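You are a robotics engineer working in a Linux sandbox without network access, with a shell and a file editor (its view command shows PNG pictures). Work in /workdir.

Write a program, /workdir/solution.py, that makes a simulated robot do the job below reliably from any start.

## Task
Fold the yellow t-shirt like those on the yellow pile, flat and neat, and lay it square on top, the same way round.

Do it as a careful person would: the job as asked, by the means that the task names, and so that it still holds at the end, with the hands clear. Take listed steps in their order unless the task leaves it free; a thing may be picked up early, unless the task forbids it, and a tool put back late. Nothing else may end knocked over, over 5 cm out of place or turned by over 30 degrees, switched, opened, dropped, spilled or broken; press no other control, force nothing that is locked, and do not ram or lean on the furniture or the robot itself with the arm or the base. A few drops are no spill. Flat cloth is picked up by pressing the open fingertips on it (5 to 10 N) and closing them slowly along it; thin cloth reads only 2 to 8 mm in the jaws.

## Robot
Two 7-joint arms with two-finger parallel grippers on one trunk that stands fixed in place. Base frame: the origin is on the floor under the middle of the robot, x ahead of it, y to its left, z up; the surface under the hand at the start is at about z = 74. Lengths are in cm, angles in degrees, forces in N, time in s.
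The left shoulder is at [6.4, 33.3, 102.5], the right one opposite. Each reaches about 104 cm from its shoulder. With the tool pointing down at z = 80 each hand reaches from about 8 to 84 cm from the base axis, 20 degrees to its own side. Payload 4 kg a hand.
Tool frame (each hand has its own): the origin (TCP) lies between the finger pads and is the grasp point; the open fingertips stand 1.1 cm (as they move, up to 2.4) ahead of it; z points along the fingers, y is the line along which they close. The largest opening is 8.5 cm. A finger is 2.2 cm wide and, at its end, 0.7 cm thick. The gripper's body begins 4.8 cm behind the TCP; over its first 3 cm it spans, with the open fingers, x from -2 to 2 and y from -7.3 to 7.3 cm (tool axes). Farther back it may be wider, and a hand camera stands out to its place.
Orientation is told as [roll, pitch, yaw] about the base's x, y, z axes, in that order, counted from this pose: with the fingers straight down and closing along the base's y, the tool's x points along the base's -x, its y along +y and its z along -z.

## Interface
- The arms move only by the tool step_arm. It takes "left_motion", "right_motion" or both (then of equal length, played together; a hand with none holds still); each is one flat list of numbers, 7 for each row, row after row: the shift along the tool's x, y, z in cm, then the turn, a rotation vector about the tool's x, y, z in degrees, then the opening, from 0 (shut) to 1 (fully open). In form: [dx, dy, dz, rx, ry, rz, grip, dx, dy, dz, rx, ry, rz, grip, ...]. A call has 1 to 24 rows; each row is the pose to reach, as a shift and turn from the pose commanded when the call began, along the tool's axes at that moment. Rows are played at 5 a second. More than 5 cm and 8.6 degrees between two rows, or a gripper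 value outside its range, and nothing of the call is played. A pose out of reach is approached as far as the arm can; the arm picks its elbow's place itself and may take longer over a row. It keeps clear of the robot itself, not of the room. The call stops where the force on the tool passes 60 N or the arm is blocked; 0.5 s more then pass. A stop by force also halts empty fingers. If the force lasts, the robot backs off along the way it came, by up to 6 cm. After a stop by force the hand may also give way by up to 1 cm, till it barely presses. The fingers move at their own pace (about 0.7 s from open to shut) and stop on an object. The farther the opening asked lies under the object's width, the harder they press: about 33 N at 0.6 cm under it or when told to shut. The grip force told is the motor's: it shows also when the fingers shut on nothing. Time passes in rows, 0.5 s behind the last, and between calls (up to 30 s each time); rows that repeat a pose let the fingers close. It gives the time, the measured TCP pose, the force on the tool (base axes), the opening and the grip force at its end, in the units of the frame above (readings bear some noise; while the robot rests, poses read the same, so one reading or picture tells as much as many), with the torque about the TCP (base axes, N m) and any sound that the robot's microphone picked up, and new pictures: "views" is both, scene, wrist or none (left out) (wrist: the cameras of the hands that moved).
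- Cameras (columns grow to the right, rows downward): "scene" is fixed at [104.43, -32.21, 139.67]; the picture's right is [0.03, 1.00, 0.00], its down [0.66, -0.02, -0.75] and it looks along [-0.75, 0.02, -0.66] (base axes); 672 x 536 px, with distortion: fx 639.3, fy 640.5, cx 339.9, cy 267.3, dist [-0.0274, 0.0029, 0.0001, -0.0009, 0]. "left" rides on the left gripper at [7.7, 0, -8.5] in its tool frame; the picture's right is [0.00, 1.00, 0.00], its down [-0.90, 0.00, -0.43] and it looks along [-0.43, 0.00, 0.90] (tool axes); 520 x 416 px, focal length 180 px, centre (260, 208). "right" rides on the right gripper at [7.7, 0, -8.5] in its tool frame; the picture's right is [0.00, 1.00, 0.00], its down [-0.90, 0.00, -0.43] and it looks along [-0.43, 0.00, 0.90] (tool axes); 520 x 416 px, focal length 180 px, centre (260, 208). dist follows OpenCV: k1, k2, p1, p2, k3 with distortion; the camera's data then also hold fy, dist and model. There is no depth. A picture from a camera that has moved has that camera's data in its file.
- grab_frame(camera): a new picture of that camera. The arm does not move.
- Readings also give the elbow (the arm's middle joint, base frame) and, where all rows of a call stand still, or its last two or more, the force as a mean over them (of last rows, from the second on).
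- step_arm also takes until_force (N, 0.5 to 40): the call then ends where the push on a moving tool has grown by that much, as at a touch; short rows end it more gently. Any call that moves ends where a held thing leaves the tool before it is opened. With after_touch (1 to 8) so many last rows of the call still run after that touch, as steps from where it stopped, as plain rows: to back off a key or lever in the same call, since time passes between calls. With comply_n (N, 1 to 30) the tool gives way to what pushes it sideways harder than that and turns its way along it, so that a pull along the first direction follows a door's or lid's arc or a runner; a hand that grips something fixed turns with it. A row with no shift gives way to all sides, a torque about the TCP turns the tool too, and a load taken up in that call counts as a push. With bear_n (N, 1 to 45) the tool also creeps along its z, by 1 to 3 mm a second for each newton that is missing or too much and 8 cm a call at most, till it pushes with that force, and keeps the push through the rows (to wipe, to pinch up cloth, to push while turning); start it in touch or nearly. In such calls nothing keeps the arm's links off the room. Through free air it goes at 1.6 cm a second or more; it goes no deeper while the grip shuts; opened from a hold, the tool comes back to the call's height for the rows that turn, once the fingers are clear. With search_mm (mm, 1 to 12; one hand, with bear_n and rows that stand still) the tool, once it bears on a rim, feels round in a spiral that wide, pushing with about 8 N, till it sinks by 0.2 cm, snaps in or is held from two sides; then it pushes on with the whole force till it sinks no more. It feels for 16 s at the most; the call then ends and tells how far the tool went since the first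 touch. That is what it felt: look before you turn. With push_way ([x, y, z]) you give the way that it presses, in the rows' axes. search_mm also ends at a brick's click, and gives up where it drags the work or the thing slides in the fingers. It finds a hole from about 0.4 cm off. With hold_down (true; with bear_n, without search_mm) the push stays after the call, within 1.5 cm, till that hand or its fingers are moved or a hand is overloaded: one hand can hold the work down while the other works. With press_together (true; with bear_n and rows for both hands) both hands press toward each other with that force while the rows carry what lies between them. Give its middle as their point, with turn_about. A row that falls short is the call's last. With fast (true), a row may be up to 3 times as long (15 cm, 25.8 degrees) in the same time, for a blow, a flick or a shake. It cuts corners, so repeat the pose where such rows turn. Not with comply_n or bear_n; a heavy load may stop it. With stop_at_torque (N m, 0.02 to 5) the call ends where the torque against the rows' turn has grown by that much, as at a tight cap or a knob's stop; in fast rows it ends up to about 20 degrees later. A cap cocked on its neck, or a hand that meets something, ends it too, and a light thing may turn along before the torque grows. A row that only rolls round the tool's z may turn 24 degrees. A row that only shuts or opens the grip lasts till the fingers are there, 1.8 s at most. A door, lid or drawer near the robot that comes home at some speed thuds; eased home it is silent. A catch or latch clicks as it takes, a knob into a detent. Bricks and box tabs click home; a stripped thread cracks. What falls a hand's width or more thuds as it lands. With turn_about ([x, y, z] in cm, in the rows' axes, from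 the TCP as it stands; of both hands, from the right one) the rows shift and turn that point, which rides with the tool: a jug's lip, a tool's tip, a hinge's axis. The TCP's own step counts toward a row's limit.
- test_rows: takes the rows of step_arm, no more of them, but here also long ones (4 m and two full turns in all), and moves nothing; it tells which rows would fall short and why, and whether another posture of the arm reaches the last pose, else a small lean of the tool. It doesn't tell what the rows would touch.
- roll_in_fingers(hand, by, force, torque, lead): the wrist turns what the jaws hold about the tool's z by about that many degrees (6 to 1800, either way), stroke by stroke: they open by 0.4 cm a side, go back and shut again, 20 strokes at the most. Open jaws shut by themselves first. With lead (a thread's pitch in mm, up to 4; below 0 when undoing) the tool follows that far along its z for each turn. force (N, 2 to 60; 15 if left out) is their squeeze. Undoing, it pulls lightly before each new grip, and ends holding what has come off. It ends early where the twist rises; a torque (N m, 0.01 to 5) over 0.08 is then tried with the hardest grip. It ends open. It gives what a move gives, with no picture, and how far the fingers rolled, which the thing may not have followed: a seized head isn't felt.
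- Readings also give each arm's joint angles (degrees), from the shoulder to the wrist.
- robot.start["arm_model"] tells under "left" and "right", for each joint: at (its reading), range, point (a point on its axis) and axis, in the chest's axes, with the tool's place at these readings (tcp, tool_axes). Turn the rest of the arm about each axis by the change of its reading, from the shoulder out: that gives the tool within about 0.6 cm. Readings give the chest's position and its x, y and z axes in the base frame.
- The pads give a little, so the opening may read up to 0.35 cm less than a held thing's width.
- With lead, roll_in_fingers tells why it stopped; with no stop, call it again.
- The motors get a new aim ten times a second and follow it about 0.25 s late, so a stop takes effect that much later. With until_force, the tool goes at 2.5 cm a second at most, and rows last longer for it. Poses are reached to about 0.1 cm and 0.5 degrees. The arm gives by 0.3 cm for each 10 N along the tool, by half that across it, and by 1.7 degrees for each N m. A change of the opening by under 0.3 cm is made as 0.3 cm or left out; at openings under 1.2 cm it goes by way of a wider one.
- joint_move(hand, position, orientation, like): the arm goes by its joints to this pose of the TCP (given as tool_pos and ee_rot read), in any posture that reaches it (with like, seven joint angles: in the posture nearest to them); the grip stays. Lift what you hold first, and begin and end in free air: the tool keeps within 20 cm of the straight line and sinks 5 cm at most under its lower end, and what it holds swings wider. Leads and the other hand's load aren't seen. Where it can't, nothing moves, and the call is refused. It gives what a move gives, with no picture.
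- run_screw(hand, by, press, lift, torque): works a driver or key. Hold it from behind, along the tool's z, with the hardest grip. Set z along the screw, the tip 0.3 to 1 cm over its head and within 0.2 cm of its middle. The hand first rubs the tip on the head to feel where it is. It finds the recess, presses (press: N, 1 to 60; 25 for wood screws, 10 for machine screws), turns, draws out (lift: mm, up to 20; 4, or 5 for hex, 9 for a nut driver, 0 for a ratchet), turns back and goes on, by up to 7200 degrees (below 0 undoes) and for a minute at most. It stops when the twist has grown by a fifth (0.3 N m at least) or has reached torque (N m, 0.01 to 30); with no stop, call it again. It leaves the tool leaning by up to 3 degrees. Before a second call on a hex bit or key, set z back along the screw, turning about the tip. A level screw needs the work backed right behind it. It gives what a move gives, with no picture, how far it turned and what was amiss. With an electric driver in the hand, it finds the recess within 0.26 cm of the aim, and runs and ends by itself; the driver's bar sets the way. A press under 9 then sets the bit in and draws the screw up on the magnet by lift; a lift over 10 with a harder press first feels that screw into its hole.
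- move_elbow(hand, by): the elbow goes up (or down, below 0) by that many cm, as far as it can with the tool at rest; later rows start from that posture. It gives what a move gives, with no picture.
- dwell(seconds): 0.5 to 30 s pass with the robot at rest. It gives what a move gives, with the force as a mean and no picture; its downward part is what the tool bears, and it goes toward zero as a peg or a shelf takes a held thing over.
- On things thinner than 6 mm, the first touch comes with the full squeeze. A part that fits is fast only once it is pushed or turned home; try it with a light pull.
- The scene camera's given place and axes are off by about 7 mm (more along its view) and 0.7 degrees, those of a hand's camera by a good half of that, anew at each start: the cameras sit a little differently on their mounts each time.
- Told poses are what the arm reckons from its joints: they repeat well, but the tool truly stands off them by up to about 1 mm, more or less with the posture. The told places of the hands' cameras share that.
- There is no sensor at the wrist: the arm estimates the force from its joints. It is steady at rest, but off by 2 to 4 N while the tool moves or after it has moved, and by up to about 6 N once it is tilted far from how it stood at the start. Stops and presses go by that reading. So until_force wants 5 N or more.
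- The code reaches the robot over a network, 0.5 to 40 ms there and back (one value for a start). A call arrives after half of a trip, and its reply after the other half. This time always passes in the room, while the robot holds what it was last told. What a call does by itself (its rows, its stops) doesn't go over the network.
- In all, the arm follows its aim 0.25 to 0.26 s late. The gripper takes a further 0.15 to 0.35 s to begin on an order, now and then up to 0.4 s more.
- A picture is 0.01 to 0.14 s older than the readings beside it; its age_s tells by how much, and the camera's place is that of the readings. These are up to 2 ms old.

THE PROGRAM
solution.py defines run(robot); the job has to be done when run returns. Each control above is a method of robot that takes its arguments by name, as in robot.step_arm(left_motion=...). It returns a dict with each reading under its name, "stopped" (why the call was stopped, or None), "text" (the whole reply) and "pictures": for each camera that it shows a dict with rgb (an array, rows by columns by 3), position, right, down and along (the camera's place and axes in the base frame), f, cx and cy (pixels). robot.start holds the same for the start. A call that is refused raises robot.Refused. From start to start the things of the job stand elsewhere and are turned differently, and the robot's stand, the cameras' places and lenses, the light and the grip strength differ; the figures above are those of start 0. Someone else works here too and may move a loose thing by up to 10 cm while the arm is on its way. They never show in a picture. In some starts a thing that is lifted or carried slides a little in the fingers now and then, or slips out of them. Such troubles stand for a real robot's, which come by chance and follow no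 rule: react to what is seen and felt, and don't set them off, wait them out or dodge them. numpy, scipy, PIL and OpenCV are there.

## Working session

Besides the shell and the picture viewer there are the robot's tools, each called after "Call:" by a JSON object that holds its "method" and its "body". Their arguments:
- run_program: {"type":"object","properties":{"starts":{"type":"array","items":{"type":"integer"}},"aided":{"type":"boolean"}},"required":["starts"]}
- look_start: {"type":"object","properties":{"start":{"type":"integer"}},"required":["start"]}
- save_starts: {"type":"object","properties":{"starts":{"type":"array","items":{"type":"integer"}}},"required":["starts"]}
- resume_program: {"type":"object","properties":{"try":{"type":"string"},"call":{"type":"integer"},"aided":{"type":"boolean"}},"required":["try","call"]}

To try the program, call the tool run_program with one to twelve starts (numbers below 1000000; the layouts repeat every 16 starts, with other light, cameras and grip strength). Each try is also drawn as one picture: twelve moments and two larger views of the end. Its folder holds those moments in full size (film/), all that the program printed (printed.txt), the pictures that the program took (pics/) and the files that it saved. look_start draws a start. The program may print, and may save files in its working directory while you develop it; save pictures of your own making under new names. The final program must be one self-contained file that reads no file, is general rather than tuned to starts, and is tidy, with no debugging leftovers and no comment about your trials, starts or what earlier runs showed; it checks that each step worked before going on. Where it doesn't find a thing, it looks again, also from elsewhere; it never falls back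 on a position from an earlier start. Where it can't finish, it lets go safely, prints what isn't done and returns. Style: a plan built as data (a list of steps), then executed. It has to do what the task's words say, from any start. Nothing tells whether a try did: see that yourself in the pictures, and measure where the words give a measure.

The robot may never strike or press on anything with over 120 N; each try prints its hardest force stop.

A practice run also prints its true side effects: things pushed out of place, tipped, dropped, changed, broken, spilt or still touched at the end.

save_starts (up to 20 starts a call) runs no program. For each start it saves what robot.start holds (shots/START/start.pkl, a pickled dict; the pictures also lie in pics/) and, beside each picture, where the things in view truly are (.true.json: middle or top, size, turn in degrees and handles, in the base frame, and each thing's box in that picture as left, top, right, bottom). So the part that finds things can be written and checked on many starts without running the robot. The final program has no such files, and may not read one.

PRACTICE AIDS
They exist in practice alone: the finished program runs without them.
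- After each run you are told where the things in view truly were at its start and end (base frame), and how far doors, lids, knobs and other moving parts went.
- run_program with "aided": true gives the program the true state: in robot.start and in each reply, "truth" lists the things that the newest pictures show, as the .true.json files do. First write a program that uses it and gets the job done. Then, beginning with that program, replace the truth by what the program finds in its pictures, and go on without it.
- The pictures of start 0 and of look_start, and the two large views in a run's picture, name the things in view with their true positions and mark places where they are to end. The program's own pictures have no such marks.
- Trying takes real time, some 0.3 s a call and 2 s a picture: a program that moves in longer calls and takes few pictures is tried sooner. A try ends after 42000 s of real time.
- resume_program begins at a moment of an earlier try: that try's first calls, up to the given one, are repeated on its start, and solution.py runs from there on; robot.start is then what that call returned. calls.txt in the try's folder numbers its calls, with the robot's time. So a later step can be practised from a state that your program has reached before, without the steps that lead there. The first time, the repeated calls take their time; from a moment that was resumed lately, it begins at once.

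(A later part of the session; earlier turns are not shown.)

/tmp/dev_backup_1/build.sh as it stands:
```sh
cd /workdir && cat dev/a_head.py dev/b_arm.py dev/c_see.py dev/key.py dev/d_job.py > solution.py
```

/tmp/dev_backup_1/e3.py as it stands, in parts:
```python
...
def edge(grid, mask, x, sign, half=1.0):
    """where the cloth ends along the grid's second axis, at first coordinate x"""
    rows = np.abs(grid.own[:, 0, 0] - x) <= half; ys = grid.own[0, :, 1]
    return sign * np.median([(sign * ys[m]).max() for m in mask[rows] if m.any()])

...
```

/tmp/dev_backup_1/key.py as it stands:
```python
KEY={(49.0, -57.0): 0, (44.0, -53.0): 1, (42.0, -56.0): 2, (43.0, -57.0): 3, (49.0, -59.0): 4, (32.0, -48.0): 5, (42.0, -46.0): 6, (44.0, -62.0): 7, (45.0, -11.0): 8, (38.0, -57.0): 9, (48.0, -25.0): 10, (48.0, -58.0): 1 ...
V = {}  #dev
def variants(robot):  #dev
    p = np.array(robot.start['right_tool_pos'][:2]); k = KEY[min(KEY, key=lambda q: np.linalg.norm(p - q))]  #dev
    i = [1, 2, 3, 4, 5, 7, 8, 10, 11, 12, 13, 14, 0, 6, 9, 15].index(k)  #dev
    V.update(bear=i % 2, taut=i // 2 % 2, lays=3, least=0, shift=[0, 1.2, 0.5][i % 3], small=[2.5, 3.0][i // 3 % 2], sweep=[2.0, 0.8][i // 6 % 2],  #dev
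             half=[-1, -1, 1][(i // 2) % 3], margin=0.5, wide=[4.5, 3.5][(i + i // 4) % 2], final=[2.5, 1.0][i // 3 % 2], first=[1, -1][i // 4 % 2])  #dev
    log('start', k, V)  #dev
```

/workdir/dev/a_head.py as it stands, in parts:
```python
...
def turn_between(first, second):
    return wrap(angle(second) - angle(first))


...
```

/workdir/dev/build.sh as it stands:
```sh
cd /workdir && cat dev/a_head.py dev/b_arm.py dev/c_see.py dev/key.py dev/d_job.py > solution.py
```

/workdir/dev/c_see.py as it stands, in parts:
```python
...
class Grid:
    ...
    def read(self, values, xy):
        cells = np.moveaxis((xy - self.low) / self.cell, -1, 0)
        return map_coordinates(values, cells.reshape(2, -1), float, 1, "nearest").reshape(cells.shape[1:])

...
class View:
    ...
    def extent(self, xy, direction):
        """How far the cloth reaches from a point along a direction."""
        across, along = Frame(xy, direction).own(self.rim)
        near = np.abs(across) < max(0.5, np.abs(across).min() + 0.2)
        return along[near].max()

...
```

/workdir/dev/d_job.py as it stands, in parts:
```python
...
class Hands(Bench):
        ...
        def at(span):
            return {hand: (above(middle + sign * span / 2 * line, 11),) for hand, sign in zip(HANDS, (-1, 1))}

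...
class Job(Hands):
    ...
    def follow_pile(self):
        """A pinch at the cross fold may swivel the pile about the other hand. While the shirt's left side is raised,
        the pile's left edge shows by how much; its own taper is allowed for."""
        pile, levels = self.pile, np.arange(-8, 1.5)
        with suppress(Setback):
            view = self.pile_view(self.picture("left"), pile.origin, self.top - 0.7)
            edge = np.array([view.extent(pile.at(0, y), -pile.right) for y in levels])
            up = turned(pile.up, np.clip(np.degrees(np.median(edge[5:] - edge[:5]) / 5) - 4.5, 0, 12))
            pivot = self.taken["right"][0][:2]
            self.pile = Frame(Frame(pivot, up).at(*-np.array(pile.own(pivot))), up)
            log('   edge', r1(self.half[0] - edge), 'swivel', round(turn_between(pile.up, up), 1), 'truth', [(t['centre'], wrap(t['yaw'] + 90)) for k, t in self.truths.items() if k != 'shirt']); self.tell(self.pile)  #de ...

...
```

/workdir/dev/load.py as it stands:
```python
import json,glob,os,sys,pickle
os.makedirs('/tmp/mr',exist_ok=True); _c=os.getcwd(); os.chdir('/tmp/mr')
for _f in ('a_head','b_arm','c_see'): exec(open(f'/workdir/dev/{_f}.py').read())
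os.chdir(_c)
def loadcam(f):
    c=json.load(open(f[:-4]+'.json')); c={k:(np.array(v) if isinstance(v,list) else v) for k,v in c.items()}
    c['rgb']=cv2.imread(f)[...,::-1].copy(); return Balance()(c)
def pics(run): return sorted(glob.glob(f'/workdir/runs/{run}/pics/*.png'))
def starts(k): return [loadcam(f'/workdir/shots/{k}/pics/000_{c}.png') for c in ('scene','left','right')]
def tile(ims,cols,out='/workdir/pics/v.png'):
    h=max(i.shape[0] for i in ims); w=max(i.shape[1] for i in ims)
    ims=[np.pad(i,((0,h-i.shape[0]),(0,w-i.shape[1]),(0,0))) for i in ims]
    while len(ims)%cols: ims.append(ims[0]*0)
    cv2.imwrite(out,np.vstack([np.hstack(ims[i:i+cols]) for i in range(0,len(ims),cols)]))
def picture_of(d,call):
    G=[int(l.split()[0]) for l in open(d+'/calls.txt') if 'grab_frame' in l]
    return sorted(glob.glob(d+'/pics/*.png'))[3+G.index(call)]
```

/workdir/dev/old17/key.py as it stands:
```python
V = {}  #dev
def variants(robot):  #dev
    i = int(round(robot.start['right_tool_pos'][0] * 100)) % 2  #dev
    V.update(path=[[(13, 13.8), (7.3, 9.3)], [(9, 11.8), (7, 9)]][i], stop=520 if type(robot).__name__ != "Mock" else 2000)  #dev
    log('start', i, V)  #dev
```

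```bash
cd /workdir; bash dev/build.sh; cat >> dev/edge.py <<'E'
E
python3 - <<'E'
s=open('/workdir/dev/edge.py').read()
s=s.replace("    sc=10;","    edge=np.array([v.extent(est.at(0,y),-est.right) for y in np.arange(-8,1.5)]); print('     swivel',round(np.degrees(np.median(edge[5:]-edge[:5])/5)-4.5,1),'true',round(turn_between(t0.up,t1.up)))\n    sc=10;")
open('/workdir/dev/edge.py','w').write(s)
E
python3 dev/edge.py 017 65 68 69 70 71 72 75 76 77 78 | grep swivel; python3 - <<'E'
import pickle,os
for k in range(16):
    print(k,[(s,int(round(pickle.load(open(f'/workdir/shots/{s}/start.pkl','rb'))['right_tool_pos'][0]*100))%3) for s in range(96+k,140,16) if os.path.exists(f'/workdir/shots/{s}/start.pkl')])
E
cat dev/mall.sh; (bash dev/mall.sh) 2>&1 | tail -40
```

```text
     swivel -1.1 true 1
     swivel 2.7 true 0
     swivel 5.0 true 6
     swivel 6.2 true 9
     swivel -0.4 true 1
     swivel -1.9 true 0
     swivel -1.4 true 0
     swivel -1.0 true 0
     swivel -0.5 true 0
     swivel -2.0 true 1
0 [(112, 2), (128, 1)]
1 [(113, 2), (129, 1)]
2 [(114, 0), (130, 1)]
3 [(115, 2), (131, 1)]
4 [(100, 0), (116, 1), (132, 1)]
5 [(101, 1), (117, 2), (133, 2)]
6 [(102, 2), (118, 0), (134, 1)]
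7 [(103, 1), (119, 1), (135, 0)]
8 [(104, 1), (120, 1), (136, 0)]
9 [(105, 1), (121, 1), (137, 0)]
10 [(106, 1), (122, 2), (138, 1)]
11 [(107, 0), (123, 1), (139, 0)]
12 [(108, 1), (124, 1)]
13 [(109, 0), (125, 2)]
14 [(110, 0), (126, 2)]
15 [(111, 0), (127, 1)]
cd /workdir
(OMP_NUM_THREADS=1 python3 dev/mockrun.py 0 1 2 3 4 5 6 7 > /tmp/o1 2>&1 & OMP_NUM_THREADS=1 python3 dev/mockrun.py 8 9 10 11 12 13 14 15 > /tmp/o2 2>&1; wait); cat /tmp/o1 /tmp/o2 | grep -v "joint_move" | uniq -w 22 | cut -c1-150
for k in $(seq 0 15); do echo $k $(grep -ho "waits.*" /tmp/mr/$k/log.txt) pushes $(grep -c "   push " /tmp/mr/$k/log.txt) swings $(grep -c "   swing " /tmp/mr/$k/log.txt) $(grep "TIGHT\|FLIP" /tmp/mr/$k/log.txt | sed 's/TIGHT /T/'); done
The shirt lies folded on the pile.
4 time 292 calls 201 short 0 gap 17 {}
The shirt lies folded on the pile.
5 time 253 calls 181 short 0 gap 16 {}
The shirt lies folded on the pile.
6 time 248 calls 181 short 0 gap 16 {}
The shirt lies folded on the pile.
7 time 259 calls 184 short 0 gap 18 {}
The shirt lies folded on the pile.
8 time 268 calls 189 short 0 gap 14 {}
The shirt lies folded on the pile.
9 time 301 calls 202 short 0 gap 15 {}
The shirt lies folded on the pile.
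10 time 266 calls 179 short 0 gap 14 {}
The shirt lies folded on the pile.
11 time 229 calls 169 short 0 gap 18 {}
The shirt lies folded on the pile.
12 time 251 calls 182 short 0 gap 17 {}
The shirt lies folded on the pile.
13 time 267 calls 185 short 0 gap 16 {}
The shirt lies folded on the pile.
14 time 263 calls 183 short 0 gap 16 {}
The shirt lies folded on the pile.
15 time 238 calls 171 short 0 gap 18 {}
0 waits [36.9, 19.7] parks [34.9, 18.8] own [-1.6, -1.5] turn 0 pushes 0 swings 0
1 waits [49.9, 29.5] parks [39.8, 14.0] own [-6.6, -17.9] turn -24 pushes 2 swings 2
2 waits [47.0, 25.6] parks [41.3, 14.4] own [1.8, -13.7] turn 0 pushes 2 swings 2
3 waits [43.3, 34.9] parks [34.2, 14.0] own [-6.7, -21.8] turn -12 pushes 2 swings 2
4 waits [52.3, 33.1] parks [29.9, 13.1] own [-24.7, -18.4] turn -12 pushes 4 swings 1
5 waits [46.8, 22.1] parks [31.3, 14.9] own [-17.1, -1.0] turn -24 pushes 2 swings 1
6 waits [36.6, 29.6] parks [34.9, 14.1] own [-3.1, -14.4] turn -12 pushes 2 swings 1 T147 3.5
7 waits [48.4, 22.9] parks [32.8, 13.1] own [-12.4, -14.8] turn 0 pushes 4 swings 0
8 waits [69.6, 16.6] parks [55.6, 14.7] own [0.3, -4.9] turn 0 pushes 3 swings 1 T148 3.1
9 waits [59.8, 32.3] parks [32.8, 14.1] own [-26.6, -19.2] turn 0 pushes 4 swings 2 T158 3.2
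10 waits [88.6, 14.0] parks [60.6, 15.7] own [-19.4, -7.3] turn 0 pushes 3 swings 2 T145 3.3
11 waits [45.3, 28.3] parks [34.1, 14.1] own [-2.5, -18.7] turn 0 pushes 2 swings 2
12 waits [43.9, 30.5] parks [38.5, 14.0] own [-3.7, -16.9] turn -12 pushes 2 swings 2
13 waits [44.8, 32.2] parks [25.0, 15.3] own [-21.1, -17.1] turn 0 pushes 4 swings 1
14 waits [58.9, 23.0] parks [33.4, 17.4] own [-26.3, 8.0] turn -24 pushes 2 swings 1
15 waits [41.3, 16.1] parks [41.3, 16.1] own [27.8, -4.2] turn 0 pushes 2 swings 2
```

```bash
cd /workdir; sed -i 's|np.median(edge\[5:\] - edge\[:5\]) / 5) - 4.5|np.median(edge[5:] - edge[:5]) / 5) - 3.5|' dev/d_job.py; head -12 /tmp/o1; for k in $(seq 0 15); do echo $k $(grep -h "^start" /tmp/mr/$k/log.txt | cut -c1-45) $(grep -h "TWIST left" /tmp/mr/$k/log.txt) $(grep -h "held at" /tmp/mr/$k/log.txt | tail -1); done; grep -B8 -A8 TIGHT /tmp/mr/8/log.txt | cut -c1-200; grep -h TIGHT runs/017*/log.txt
```

```text
The shirt lies folded on the pile.
0 time 185 calls 148 short 0 gap 18 {}
  MOCK: joint_move right
  MOCK: joint_move right
The shirt lies folded on the pile.
1 time 232 calls 171 short 0 gap 17 {}
  MOCK: joint_move right
  MOCK: joint_move right
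The shirt lies folded on the pile.
2 time 248 calls 183 short 0 gap 16 {}
  MOCK: joint_move right
  MOCK: joint_move right
0 start 1 {'margin': 3.4, 'least': 0.27, 'stop' TWIST left [0, 0] lean [30, -12] held at [[-4.7, -10.0], [-4.8, 4.7]]
1 start 2 {'margin': 3.4, 'least': 0.38, 'stop' TWIST left [0, 0] lean [30, -12] held at [[-4.7, -10.0], [-4.7, 4.7]]
2 start 2 {'margin': 3.4, 'least': 0.38, 'stop' TWIST left [0, 0] lean [30, -12] held at [[-4.7, -9.9], [-4.7, 4.8]]
3 start 0 {'margin': 1.9, 'least': 0.27, 'stop' TWIST left [0, 0] lean [30, -2] held at [[-4.8, -10.0], [-4.8, 6.6]]
4 start 1 {'margin': 3.4, 'least': 0.27, 'stop' TWIST left [0, 0] lean [30, -12] held at [[-4.8, -9.6], [-4.7, 5.4]]
5 start 1 {'margin': 3.4, 'least': 0.27, 'stop' TWIST left [-22, 0] lean [30, -12] held at [[-4.7, -10.5], [-4.8, 5.0]]
6 start 2 {'margin': 3.4, 'least': 0.38, 'stop' TWIST left [-19, 0] lean [30, -12] held at [[-4.7, -10.5], [-4.8, 5.0]]
7 start 1 {'margin': 3.4, 'least': 0.27, 'stop' TWIST left [0, 0] lean [30, -12] held at [[-4.8, -9.8], [-4.8, 5.1]]
8 start 1 {'margin': 3.4, 'least': 0.27, 'stop' TWIST left [0, 0] lean [40, 10] held at [[-4.7, -10.1], [-4.7, 5.6]]
9 start 2 {'margin': 3.4, 'least': 0.38, 'stop' TWIST left [-19, 0] lean [30, -12] held at [[-4.7, -10.4], [-4.8, 5.2]]
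10 start 0 {'margin': 1.9, 'least': 0.27, 'stop' TWIST left [0, 0] lean [40, 10] held at [[-4.8, -9.8], [-4.7, 7.7]]
11 start 1 {'margin': 3.4, 'least': 0.27, 'stop' TWIST left [0, 0] lean [30, -12] held at [[-4.7, -9.9], [-4.7, 4.8]]
12 start 2 {'margin': 3.4, 'least': 0.38, 'stop' TWIST left [0, 0] lean [30, -12] held at [[-4.8, -9.9], [-4.8, 4.8]]
13 start 1 {'margin': 3.4, 'least': 0.27, 'stop' TWIST left [0, 0] lean [30, -12] held at [[-4.7, -10.0], [-4.8, 4.8]]
14 start 1 {'margin': 3.4, 'least': 0.27, 'stop' TWIST left [-23, 0] lean [30, -12] held at [[-4.8, -10.6], [-4.8, 4.9]]
15 start 0 {'margin': 1.9, 'least': 0.27, 'stop' TWIST left [0, 0] lean [30, -2] held at [[-4.7, -9.9], [-4.8, 6.8]]
[139] hung, turn 24 t=204.5 
    l: [58.1, -1.1, 104.2] head -23 lean 40 roll 0 F[0, 0, 0] w0.46 q[45, 18, 9, 97, 13, 28, -23] 
    r: [74.0, -1.4, 104.2] head 45 lean 29 roll -15 F[0, 0, 0] w0.46 q[8, 50, -16, 36, -14, 74, 26]
[141] laid t=208.4 
    l: [57.6, -28.2, 82.9] head -26 lean 40 roll 0 F[0, 0, 0] w0.46 q[68, 57, 22, 68, 10, 24, -44] 
    r: [73.6, -28.4, 82.4] head 45 lean 10 roll 0 F[0, 0, 0] w0.46 q[-3, 55, -7, 57, -1, 61, 45]
== check the first side fold t=210.3 call 144
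== fold the left side under t=212.7 call 147
   TIGHT 148 3.1
   pinch left at [56.3, -15.0, 81.5] head -1 lean 40 shift 1.9 touch (0.55, np.float64(7.8)) F 0 13.4 width 0.46 t=219.6
   pinch right at [72.0, -15.3, 81.0] head -1 lean 10 shift 1.9 touch (0.54, np.float64(9.3)) F 0 13.0 width 0.46 t=219.6
   held at [[-4.7, -10.1], [-4.7, 5.6]]
   TWIST left [0, 0] lean [40, 10]
[153] hung, turn 0 t=222.1 
    l: [58.1, -29.4, 94.0] head -0 lean 26 roll 30 F[0, 0, 0] w0.46 q[59, 47, 12, 66, -1, 27, -61] 
    r: [73.9, -29.6, 94.0] head 3 lean 4 roll -15 F[0, 0, 0] w0.46 q[-6, 56, -7, 34, -10, 87, 6]
   edge [0.5, 0.8, 0.8, 0.7, 0.7, 0.7, 0.7, 0.7, 0.7, 0.6] swivel 0.0 truth [([65.934, -21.812, 79.2], -0.8799999999999955), ([67.033, -22.01, 77.1], 0.12000000000000455), ([66.332, -21.711, 75.0], -2
   TIGHT 185 2.7
   TIGHT 51 3.4
```

```bash
cd /workdir && bash dev/build.sh && wc -l solution.py dev/*.py | tail -60 && cat dev/key.py && cat dev/build.sh
```

```text
  1624 solution.py
    83 dev/a_head.py
    17 dev/ann.py
    19 dev/ann2.py
   362 dev/b_arm.py
    97 dev/base.py
   272 dev/c_see.py
   902 dev/d_job.py
   691 dev/d_job9.py
    19 dev/during.py
    47 dev/e2.py
   244 dev/e3.py
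    60 dev/e4.py
     9 dev/ed.py
    24 dev/edge.py
    14 dev/flats.py
     5 dev/key.py
    16 dev/lay16.py
    68 dev/lib.py
    14 dev/light.py
    17 dev/load.py
   105 dev/mock.py
    21 dev/mockrun.py
    20 dev/moved.py
    23 dev/onpile.py
    15 dev/ortho.py
     3 dev/pl16.py
    14 dev/places.py
    52 dev/see.py
    12 dev/sheet.py
    10 dev/sheet2.py
    14 dev/side.py
  1332 dev/sol9.py
    22 dev/strip.py
    15 dev/t1.py
    32 dev/topmap.py
    14 dev/vs.py
   113 dev/world.py
  6421 total
V = {}  #dev
def variants(robot):  #dev
    i = int(round(robot.start['right_tool_pos'][0] * 100)) % 3  #dev
    V.update(margin=[1.9, 3.4, 3.4][i], least=[0.27, 0.27, 0.38][i], stop=520 if type(robot).__name__ != "Mock" else 2000)  #dev
    log('start', i, V)  #dev
cd /workdir && cat dev/a_head.py dev/b_arm.py dev/c_see.py dev/key.py dev/d_job.py > solution.py
```

```bash
cd /workdir && cat dev/a_head.py dev/b_arm.py
```

```text
from collections.abc import Callable
from contextlib import suppress
from dataclasses import dataclass

import cv2
import numpy as np
from scipy.ndimage import map_coordinates
from scipy.optimize import least_squares
from scipy.spatial.transform import Rotation, Slerp
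LOG = open('log.txt', 'w')  #dev
def log(*a): print(*a, file=LOG, flush=True)  #dev
def r1(x): return np.round(np.asarray(x, float), 1).tolist()  #dev

HANDS = ("left", "right")
TABLE_Z = 74.0
UP = np.array([0.0, 0.0, 1.0])


# ---------------------------------------------------------------- plane geometry

def unit(v):
    return v / (np.linalg.norm(v, axis=-1, keepdims=True) + 1e-9)


def way(degrees):
    """Unit vector(s) in the table's plane."""
    return np.stack([np.cos(np.radians(degrees)), np.sin(np.radians(degrees))], -1)


def angle(v):
    return np.degrees(np.arctan2(v[..., 1], v[..., 0]))


def wrap(degrees):
    return (degrees + 180) % 360 - 180


def turned(v, degrees):
    return way(angle(v) + degrees)


def turn_between(first, second):
    return wrap(angle(second) - angle(first))


def left_of(v):
    return np.stack([-v[..., 1], v[..., 0]], -1)


def above(xy, height):
    """Point(s) at a height over the table."""
    xy = np.asarray(xy, float)
    return np.concatenate([xy, np.broadcast_to(TABLE_Z + height, xy.shape[:-1])[..., None]], -1)


def over(x):
    return np.maximum(x, 0)


def apart(a, b):
    return np.linalg.norm(a - b, axis=-1)


class Frame:
    """A garment's own axes on the table: y runs toward the collar, x to the right of that."""

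    def __init__(self, origin, up):
        self.origin, self.up, self.right = origin, up, -left_of(up)

    def at(self, x, y):
        return self.origin + np.multiply.outer(x, self.right) + np.multiply.outer(y, self.up)

    def own(self, xy):
        return tuple(((xy - self.origin) * axis).sum(-1) for axis in (self.right, self.up))

    def __getitem__(self, index):
        """One or some of a set of frames."""
        return Frame(self.origin[index], self.up[index])


class Setback(Exception):
    """A step did not work out; the text says how."""



# ---------------------------------------------------------------- the arms

SHOULDER = {"left": np.array([6.2, 33.1, 102.5]), "right": np.array([6.2, -33.1, 102.5])}
UPPER_ARM, FOREARM, HAND = 42.1, 31.4, 33.3     # the hand: from the wrist to the fingertips
TIP = 2.3                                       # nearly shut fingertips stand this far ahead of the TCP
FULL_OPEN = 8.5
FLIP = np.diag([-1.0, 1, -1])                   # the tool's axes where its orientation reads zero
FREE_AIR = TABLE_Z + 17                         # above all that stands on the table
CAMERA = np.array([7.7, 0.0, -8.5 - TIP])       # from the fingertips, in the tool's axes
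BULK = np.array([[0, 0, -2, 1.8], [0, 3.5, -7, 2.5], [0, -3.5, -7, 2.5], [0, 0, -13, 5], [0, 0, -22, 5],
                 [0, 0, -33, 6], [7.5, 2, -12, 2.5], [7.5, -2, -12, 2.5], [-3.5, 0, -12, 3]])  # balls
RADII = np.r_[BULK[:, 3], [5.5] * 7]


def tool(heading, lean=0.0, roll=0.0):
    """Tool axes: the camera faces along the heading, the fingers lean that way and roll to the left."""
    heading, lean, roll = (a[..., None] for a in np.broadcast_arrays(*map(np.radians, (heading, lean, roll))))
    ahead = np.concatenate([np.cos(heading), np.sin(heading), 0 * heading], -1)
    up = np.cos(roll) * UP + np.sin(roll) * np.cross(ahead, UP)
    sine, cosine = np.sin(lean), np.cos(lean)
    return np.stack([cosine * ahead + sine * up, np.cross(ahead, up), sine * ahead - cosine * up], -1)


def heading_of(axes):
    return angle(axes[:2, 1]) + 90


def between(first, second, share):
    return Slerp([0, 1], Rotation.from_matrix([first, second]))(share).as_matrix()


def sag(axes):
    """How far the lowest corner of nearly shut fingers lies under the middle of their tips."""
    return 1.1 * abs(axes[2, 0]) + 2.0 * abs(axes[2, 1])


def heel(axes):
    """From where a leaning finger meets the cloth to the middle of its tip."""
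    return axes[:, 0] * (0.8, 0.8, 1.1) * np.clip(axes[2, 0] / 0.3, -1, 1)


def other(hand):
    return HANDS[hand == "left"]


def bearing(hand, point):
    return angle(np.asarray(point)[..., :2] - SHOULDER[hand][:2])


def arm_joints(hand, tip, fingers):
    """Wrist and (raised) elbow for fingertips at `tip` that point along `fingers`."""
    wrist = tip - HAND * fingers
    line = wrist - SHOULDER[hand]
    far = np.linalg.norm(line, axis=-1, keepdims=True)
    out = line / far
    run = np.clip((far ** 2 + UPPER_ARM ** 2 - FOREARM ** 2) / (2 * far), -UPPER_ARM, UPPER_ARM)
    rise = np.sqrt(UPPER_ARM ** 2 - run ** 2)
    return wrist, SHOULDER[hand] + run * out + rise * unit(UP - out * out[..., 2:])


def upright_joints(hand, tip, axes):
    """About the joint angles with which the arm takes this pose, its elbow raised."""
    wrist, elbow = arm_joints(hand, tip, axes[:, 2])
    sense, own = -1 if hand == "left" else 1, bearing(hand, wrist)
    upper, fore, fingers = (np.degrees(np.arctan2(link[:2] @ way(own), link[2]))
                            for link in (elbow - SHOULDER[hand], wrist - elbow, axes[:, 2]))
    return wrap(np.array([sense * own, upper, 0, fore - upper, 0, fingers - fore, sense * (heading_of(axes) - own)]))


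def elbow_out(hand, tip, fingers):
    """How far the elbow stands out from over the shoulder; near zero the arm is apt to turn over."""
    wrist, elbow = arm_joints(hand, tip, fingers)
    return ((elbow - SHOULDER[hand])[..., :2] * way(bearing(hand, wrist))).sum(-1)


def wrist_bend(hand, tip, fingers):
    wrist, elbow = arm_joints(hand, tip, fingers)
    return np.degrees(np.arccos(np.clip((unit(wrist - elbow) * fingers).sum(-1), -1, 1)))


def strain(hand, tip, fingers):
    """Above zero where the arm cannot take this pose."""
    far = apart(tip - HAND * fingers, SHOULDER[hand])
    return np.max([far - 71.8, 26.5 - far, (wrist_bend(hand, tip, fingers) - 111) / 3], 0)


def within_reach(hand, tip):
    """The point, drawn in level toward the shoulder if the stretched arm does not come so far."""
    out = tip - SHOULDER[hand]
    share = min(1, np.sqrt(over(104 ** 2 - out[2] ** 2)) / np.linalg.norm(out[:2]))
    return SHOULDER[hand] + out * (share, share, 1)


def eased(hand, tip, axes):
    """The axes, tilted no more than the arm needs to hold the fingertips there."""
    if strain(hand, tip, axes[:, 2]) <= 0:
        return axes
    tilts = np.arange(-90, 100, 0.5)
    turns = Rotation.from_rotvec(np.outer(tilts, np.r_[way(bearing(hand, tip) - 90), 0]), degrees=True)
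    best = np.argmin(1000 * over(strain(hand, tip, turns.apply(axes[:, 2]))) + np.abs(tilts))
    return turns[best].as_matrix() @ axes


def lean_table():
    leans = np.array(sorted(range(-20, 92, 2), key=abs))
    out, height = np.meshgrid(np.arange(0.5, 120), np.arange(0, 72, 2), indexing="ij")
    tip = above(np.stack([out, 0 * out], -1) + SHOULDER["left"][:2], height)[:, :, None]
    fine = strain("left", tip, tool(0, leans)[..., 2]) <= -0.5
    return np.where(fine.any(-1), leans[fine.argmax(-1)], 180)


LEANS = lean_table()


def lean_needed(hand, xy, height):
    """Least lean with which the hand reaches these places; 180 where it cannot."""
    return LEANS[np.minimum(apart(xy, SHOULDER[hand][:2]), 119).astype(int), int(min(height, 70) / 2)]


def effort(hand, xy, height=0):
    """A cost for working at these places, which rises steeply toward the end of the reach."""
    lean = np.abs(lean_needed(hand, xy, height))
    if height > 8:
        return over(lean - 60) / 10 + 100 * (lean > 84)
    return (lean / 40) ** 2 + over(lean - 42 - height) / 2 + 100 * (lean > 54 + height)


def body(hand, tip, axes):
    """The centres of the balls (see RADII) that fill gripper and arm."""
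    wrist, elbow = arm_joints(hand, tip, axes[..., 2])
    links = [wrist + share * (elbow - wrist) for share in (1 / 3, 2 / 3, 1)]
    links += [elbow + share * (SHOULDER[hand] - elbow) for share in (0.25, 0.5, 0.75, 1)]
    gripper = tip[..., None, :] + np.einsum("...ij,bj->...bi", axes, BULK[:, :3])
    return np.concatenate([gripper, np.stack(links, -2)], -2)


def room_between(left, right):
    """The gap between two bodies."""
    square = (left ** 2).sum(-1)[..., None] + (right ** 2).sum(-1)[..., None, :] - 2 * left @ np.swapaxes(right, -1, -2)
    return (np.sqrt(over(square)) - RADII - RADII[:, None]).min((-1, -2))


def crowding(left_xy, right_xy, height=0):
    """A cost for the arms being in each other's way with their fingertips at these places."""
    bodies = [body(hand, above(xy, height), tool(bearing(hand, xy), np.minimum(lean_needed(hand, xy, height), 90)))
              for hand, xy in zip(HANDS, (left_xy, right_xy))]
    gap = room_between(*bodies)
    return (over(10 - gap) / 5) ** 2 + over(4 - gap)


# How a hand may stand on a point: the cost of a degree off the heading, the most lean, the most roll.
PINCHING, LOOSE, ALOFT = (1 / 25, 55, 0), (1 / 90, 55, 0), (1 / 60, 86, 75)
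LAYING, STACKING = (1 / 20, 55, 30), (1 / 25, 65, 15)


def postures(hand, tip, headings, manner):
    """The best few ways (costs, axes) to stand on a point, near one of these headings."""
    twisting, most_lean, most_roll = manner
    own = bearing(hand, tip)
    heads = wrap(np.r_[np.arange(-120, 121, 10), np.array(headings) - own])
    head, lean, roll = (a.ravel() for a in np.meshgrid(
        own + heads[np.abs(heads) < 130], np.arange(-24, most_lean, 2), np.arange(-most_roll, most_roll + 1, 15)))
    axes = tool(head, lean, roll)
    fingers = axes[..., 2]
    tilt = np.degrees(np.arccos(-fingers[:, 2]))
    stretch = np.maximum(strain(hand, tip, fingers), strain(hand, tip + 3 * UP, fingers))
    cost = (twisting * np.min([np.abs(wrap(head - h)) for h in headings], 0) + np.abs(head - own) / 300
            + over(np.abs(head - own) - 90) / 10 + tilt / 40 + over(tilt - most_lean + 15) / 6 + np.abs(roll) / (most_roll + 10)
            + 20 * over(stretch + 0.4) + over(28 - wrist_bend(hand, tip, fingers)) / 8 + over(8 - elbow_out(hand, tip, fingers)) / 4)
    order = np.argsort(cost)
    kinds = np.unique((head // 20 * 10000 + lean // 10 * 100 + roll // 15)[order], return_index=True)[1]
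    best = order[np.sort(kinds)[:80 if most_roll else 30]]
    return cost[best], axes[best]


def view_pose(hand, xy, height):
    """A pose whose camera, at this height, has the place in the middle of what the fingers leave free."""
    head, leans = bearing(hand, xy), np.arange(-2, 70, 2)
    axes = tool(head, leans)
    tips = above(xy - np.outer(height * np.tan(np.radians(leans - 6)), way(head)), height) - axes @ CAMERA
    best = np.argmin(100 * over(strain(hand, tips, axes[..., 2]) + 2) + 3 * over(7 - elbow_out(hand, tips, axes[..., 2])) + np.abs(leans - 10))
    return tips[best], axes[best], FULL_OPEN


class Arms:
    """Moves the fingertips of one or both hands along straight legs."""

    def __init__(self, robot):
        self.robot = robot
        self.state = dict(robot.start)
        self.opening = {hand: min(self.width(hand), FULL_OPEN) for hand in HANDS}
        self.opening = {hand: w if w > 2 else 0.0 for hand, w in self.opening.items()}  #dev
        self.calls, self.truths = 0, {}  #dev
        self.note(robot.start)  #dev

    def note(self, reply):  #dev
        for t in reply.get('truth', []):  #dev
            if t['name'] == 'yellow t-shirt': self.truths['shirt'] = t  #dev
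            if t['name'].startswith('folded'): self.truths[round((t['centre'][2] - 75) / 2.1)] = t  #dev
  #dev
    def call(self, control, **arguments):
        try:
            reply = getattr(self.robot, control)(**arguments)
        except self.robot.Refused as refusal:
            raise Setback(f"the robot refused a move ({refusal})") from None
        self.state.update(reply)
        self.calls += 1; self.note(reply)  #dev
        return reply

    def axes(self, hand):
        turn = Rotation.from_euler("xyz", self.state[hand + "_ee_rot"], degrees=True)
        return turn.as_matrix() @ FLIP

    def tip(self, hand):
        return np.array(self.state[hand + "_tool_pos"], float) + TIP * self.axes(hand)[:, 2]

    def span(self):
        return apart(self.tip("left")[:2], self.tip("right")[:2])

    def body(self, hand):
        return body(hand, self.tip(hand), self.axes(hand))

    def width(self, hand):
        return self.state[hand + "_width"]

    def push(self, hand):
        return self.state[hand + "_force"][2]

    def stances(self, tips, headings, manner, near=None):
        """Tool axes for each of these hands on its point, with room between the arms, and like those in `near`."""
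        options = {hand: postures(hand, tip, headings[hand], manner) for hand, tip in tips.items()}
        bodies = [body(hand, tips[hand], options[hand][1]) if hand in tips else self.body(hand)[None] for hand in HANDS]
        costs = [options[hand][0] if hand in tips else np.zeros(1) for hand in HANDS]
        if near:
            costs = [cost + Rotation.from_matrix(near[hand].T @ options[hand][1]).magnitude() ** 2 for hand, cost in zip(HANDS, costs)]
        gap = room_between(bodies[0][:, None], bodies[1][None])
        cost = costs[0][:, None] + costs[1] + over(9 - gap) / 2 + 2 * over(4 - gap)
        best = dict(zip(HANDS, np.unravel_index(np.argmin(cost), cost.shape)))
        return {hand: options[hand][1][best[hand]] for hand in tips}

    def rows(self, legs, fast=False):
        """Cuts legs into rows. A leg maps a hand to (fingertips, axes, opening), None keeping a part;
        it may also name its least number of "rows" and its longest "step"."""
        hands = [hand for hand in HANDS if any(hand in leg for leg in legs)]
        now = {hand: (self.tip(hand), self.axes(hand), self.opening[hand]) for hand in hands}
        rows = {hand: [] for hand in hands}
        shares = np.linspace(0, 1, 21)
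        for leg in legs:
            need, moves = np.full(20, leg.get("rows", 1) / 20.01), {}
            for hand in hands:
                start = now[hand]
                goal = [old if new is None else new for new, old in zip((*leg.get(hand, ()), None, None, None), start)]
                goal[0] = within_reach(hand, goal[0])
                turns = Rotation.from_matrix([start[1]] + [
                    eased(hand, start[0] + s * (goal[0] - start[0]), axes)
                    for s, axes in zip(shares[1:], between(start[1], goal[1], shares[1:]))])
                step = apart(goal[0], start[0]) / 20 / leg.get("step", 13.5 if fast else 4.5)
                swing = np.degrees((turns[1:] * turns[:-1].inv()).magnitude()) / (24 if fast else 8)
                need = np.maximum(need, np.maximum(step, swing))
                moves[hand] = start, goal, Slerp(shares, turns)
                now[hand] = goal[0], turns[-1].as_matrix(), goal[2]
            total = np.r_[0, np.cumsum(need)]
            for s in np.interp(np.linspace(0, total[-1], int(np.ceil(total[-1])) + 1)[1:], total, shares):
                for hand, (start, goal, turns) in moves.items():
                    rows[hand].append((start[0] + s * (goal[0] - start[0]), turns(s).as_matrix(),
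                                       start[2] + s * (goal[2] - start[2])))
        return rows

    def clearance(self, rows):
        """The least gap between the arms along these rows."""
        return room_between(*(body(hand, *(np.array([row[i] for row in rows[hand]]) for i in (0, 1)))
                              if hand in rows else self.body(hand) for hand in HANDS)).min()

    def play(self, rows, **options):
        """Plays rows; tells whether a touch that was asked for ended them."""
        if self.clearance(rows) < 3.5: log('   TIGHT', self.calls + 1, round(self.clearance(rows), 1))  #dev
        for first in range(0, len(next(iter(rows.values()))), 24):
            goals = {}
            for hand, path in rows.items():
                here, axes, flat = np.array(self.state[hand + "_tool_pos"]), self.axes(hand), []
                for goals[hand], aim, self.opening[hand] in path[first:first + 24]:
                    flat += [*(axes.T @ (goals[hand] - TIP * aim[:, 2] - here)),
                             *Rotation.from_matrix(axes.T @ aim).as_rotvec(degrees=True),
                             np.clip(self.opening[hand] / FULL_OPEN, 0, 1)]
                options[hand + "_motion"] = [float(x) for x in flat]
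            stopped = self.call("step_arm", **options)["stopped"]
            if stopped and "until_force" in options:
                return True
            if stopped:
                raise Setback(stopped)
            if any(apart(goal, self.tip(hand)) > 2.5 for hand, goal in goals.items()):
                log('   SHORT', ' '.join(l for l in self.state['text'].split(chr(10)) if not l.startswith(('left_', 'right_', 'chest')))[:400])  #dev
                raise Setback("an arm fell short")
        return False

    def go(self, *legs, **options):
        return self.play(self.rows(legs, options.get("fast")), **options)

    def swing(self, hand, tip, axes):
        """Goes to a pose in free air by the joints, into the posture with the elbow raised, if the robot can."""
        turn = Rotation.from_matrix(axes @ FLIP).as_euler("xyz", degrees=True)
        log('   swing', hand, [round(q) for q in self.state[hand + "_joint angles"]], '->', r1(upright_joints(hand, tip, axes)))  #dev
        with suppress(self.robot.Refused):
            self.state.update(self.robot.joint_move(hand=hand, position=(tip - TIP * axes[:, 2]).tolist(), orientation=turn.tolist(),
                                                    like=upright_joints(hand, tip, axes).tolist()))
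            self.calls += 1; log('     done', [round(q) for q in self.state[hand + "_joint angles"]], self.state['clock'], self.state.get('stopped'))  #dev

    def straighten(self, hands, most=30):
        """Raises again an elbow that has drifted aside, and turns back a wrist that has turned over."""
        for hand in hands:
            joints = self.state[hand + "_joint angles"]
            if self.tip(hand)[2] > FREE_AIR - 1 and (abs(joints[2]) > most or abs(joints[4]) > most + 45 or joints[5] < 0):
                self.swing(hand, self.tip(hand), self.axes(hand))

    def travel(self, goals):
        """Takes empty hands up and quickly through free air, one after the other or by a detour where they would meet."""
        first = {hand: (self.tip(hand) + UP * min(FREE_AIR - self.tip(hand)[2], 12), None, goal[2])
                 for hand, goal in goals.items() if self.tip(hand)[2] < FREE_AIR - 3}
        awkward = [hand for hand, (tip, axes, _) in goals.items()
                   if self.state[hand + "_joint angles"][1] < 7 or elbow_out(hand, tip, axes[:, 2]) < 5]
        if awkward:
            leaving = {hand: goal for hand, goal in goals.items() if hand not in awkward and goal[0][2] > FREE_AIR}
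            if first or leaving:
                self.go(first, leaving, fast=True)
            for hand in awkward:
                tip, axes, _ = goals[hand]
                self.swing(hand, tip + over(FREE_AIR - tip[2]) * UP, axes)
            first = {}
        goals = {hand: goal for hand, goal in goals.items()
                 if apart(goal[0], self.tip(hand)) + abs(goal[2] - self.opening[hand]) > 0.6 or hand not in awkward}
        if len(goals) > 1:
            orders = [[goals]] + [[{hand: goals[hand]} for hand in hands] for hands in (HANDS, HANDS[::-1])]
        else:
            orders = [legs for hand, (tip, *rest) in goals.items() for legs in (
                [goals], [{hand: (above(tip[:2] - 20 * way(bearing(hand, tip)), max(tip[2], FREE_AIR) - TABLE_Z), *rest)}, goals])]
        options = []
        for order in orders:
            options.append(self.rows([first] * bool(first) + order, True))
            if self.clearance(options[-1]) > 5:
                break
        if options:
            self.play(max(options, key=lambda rows: min(self.clearance(rows), 5)), fast=True)
        self.straighten(goals)

    def unwinding(self, hand, goal):
        """A pose on the way to the goal that unwinds the wrist's last joint."""
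        model = self.robot.start["arm_model"][hand]
        sense = np.sign(np.dot(model["axis"][6], model["tool_axes"][2]))
        roll = -0.6 * sense * self.state[hand + "_joint angles"][6]
        return (self.tip(hand) + goal[0]) / 2, self.axes(hand) @ Rotation.from_euler("z", roll, degrees=True).as_matrix()

    def show(self, tag):  #dev
        st = self.state  #dev
        log(f"[{self.calls}] {tag} t={st['clock']}", *[f"\n    {h[0]}: {r1(self.tip(h))} head {wrap(heading_of(self.axes(h))):.0f} lean {np.degrees(np.arcsin(self.axes(h)[2,0])):.0f} roll {np.degrees(np.arcsin(self.axes(h)[2,1])):.0f} F{st[h+'_force']} w{st[h+'_width']} q{[round(q) for q in st[h+'_joint angles']]}" for h in HANDS])  #dev
  #dev
    def tell(self, frame=None):  #dev
        t = self.truths.get('shirt')  #dev
        if not t: return  #dev
        own = lambda P: [r1([*frame.own(np.array(p[:2])), p[2] - 74]) for p in P] if frame else P  #dev
        log('   truth', 'own', own(t['own_corners']), 'neck', own([t['neck']]), 'corners', own(t['corners']), {k: t[k] for k in t if k not in ('own_corners', 'neck', 'corners', 'name', 'box')})  #dev
```

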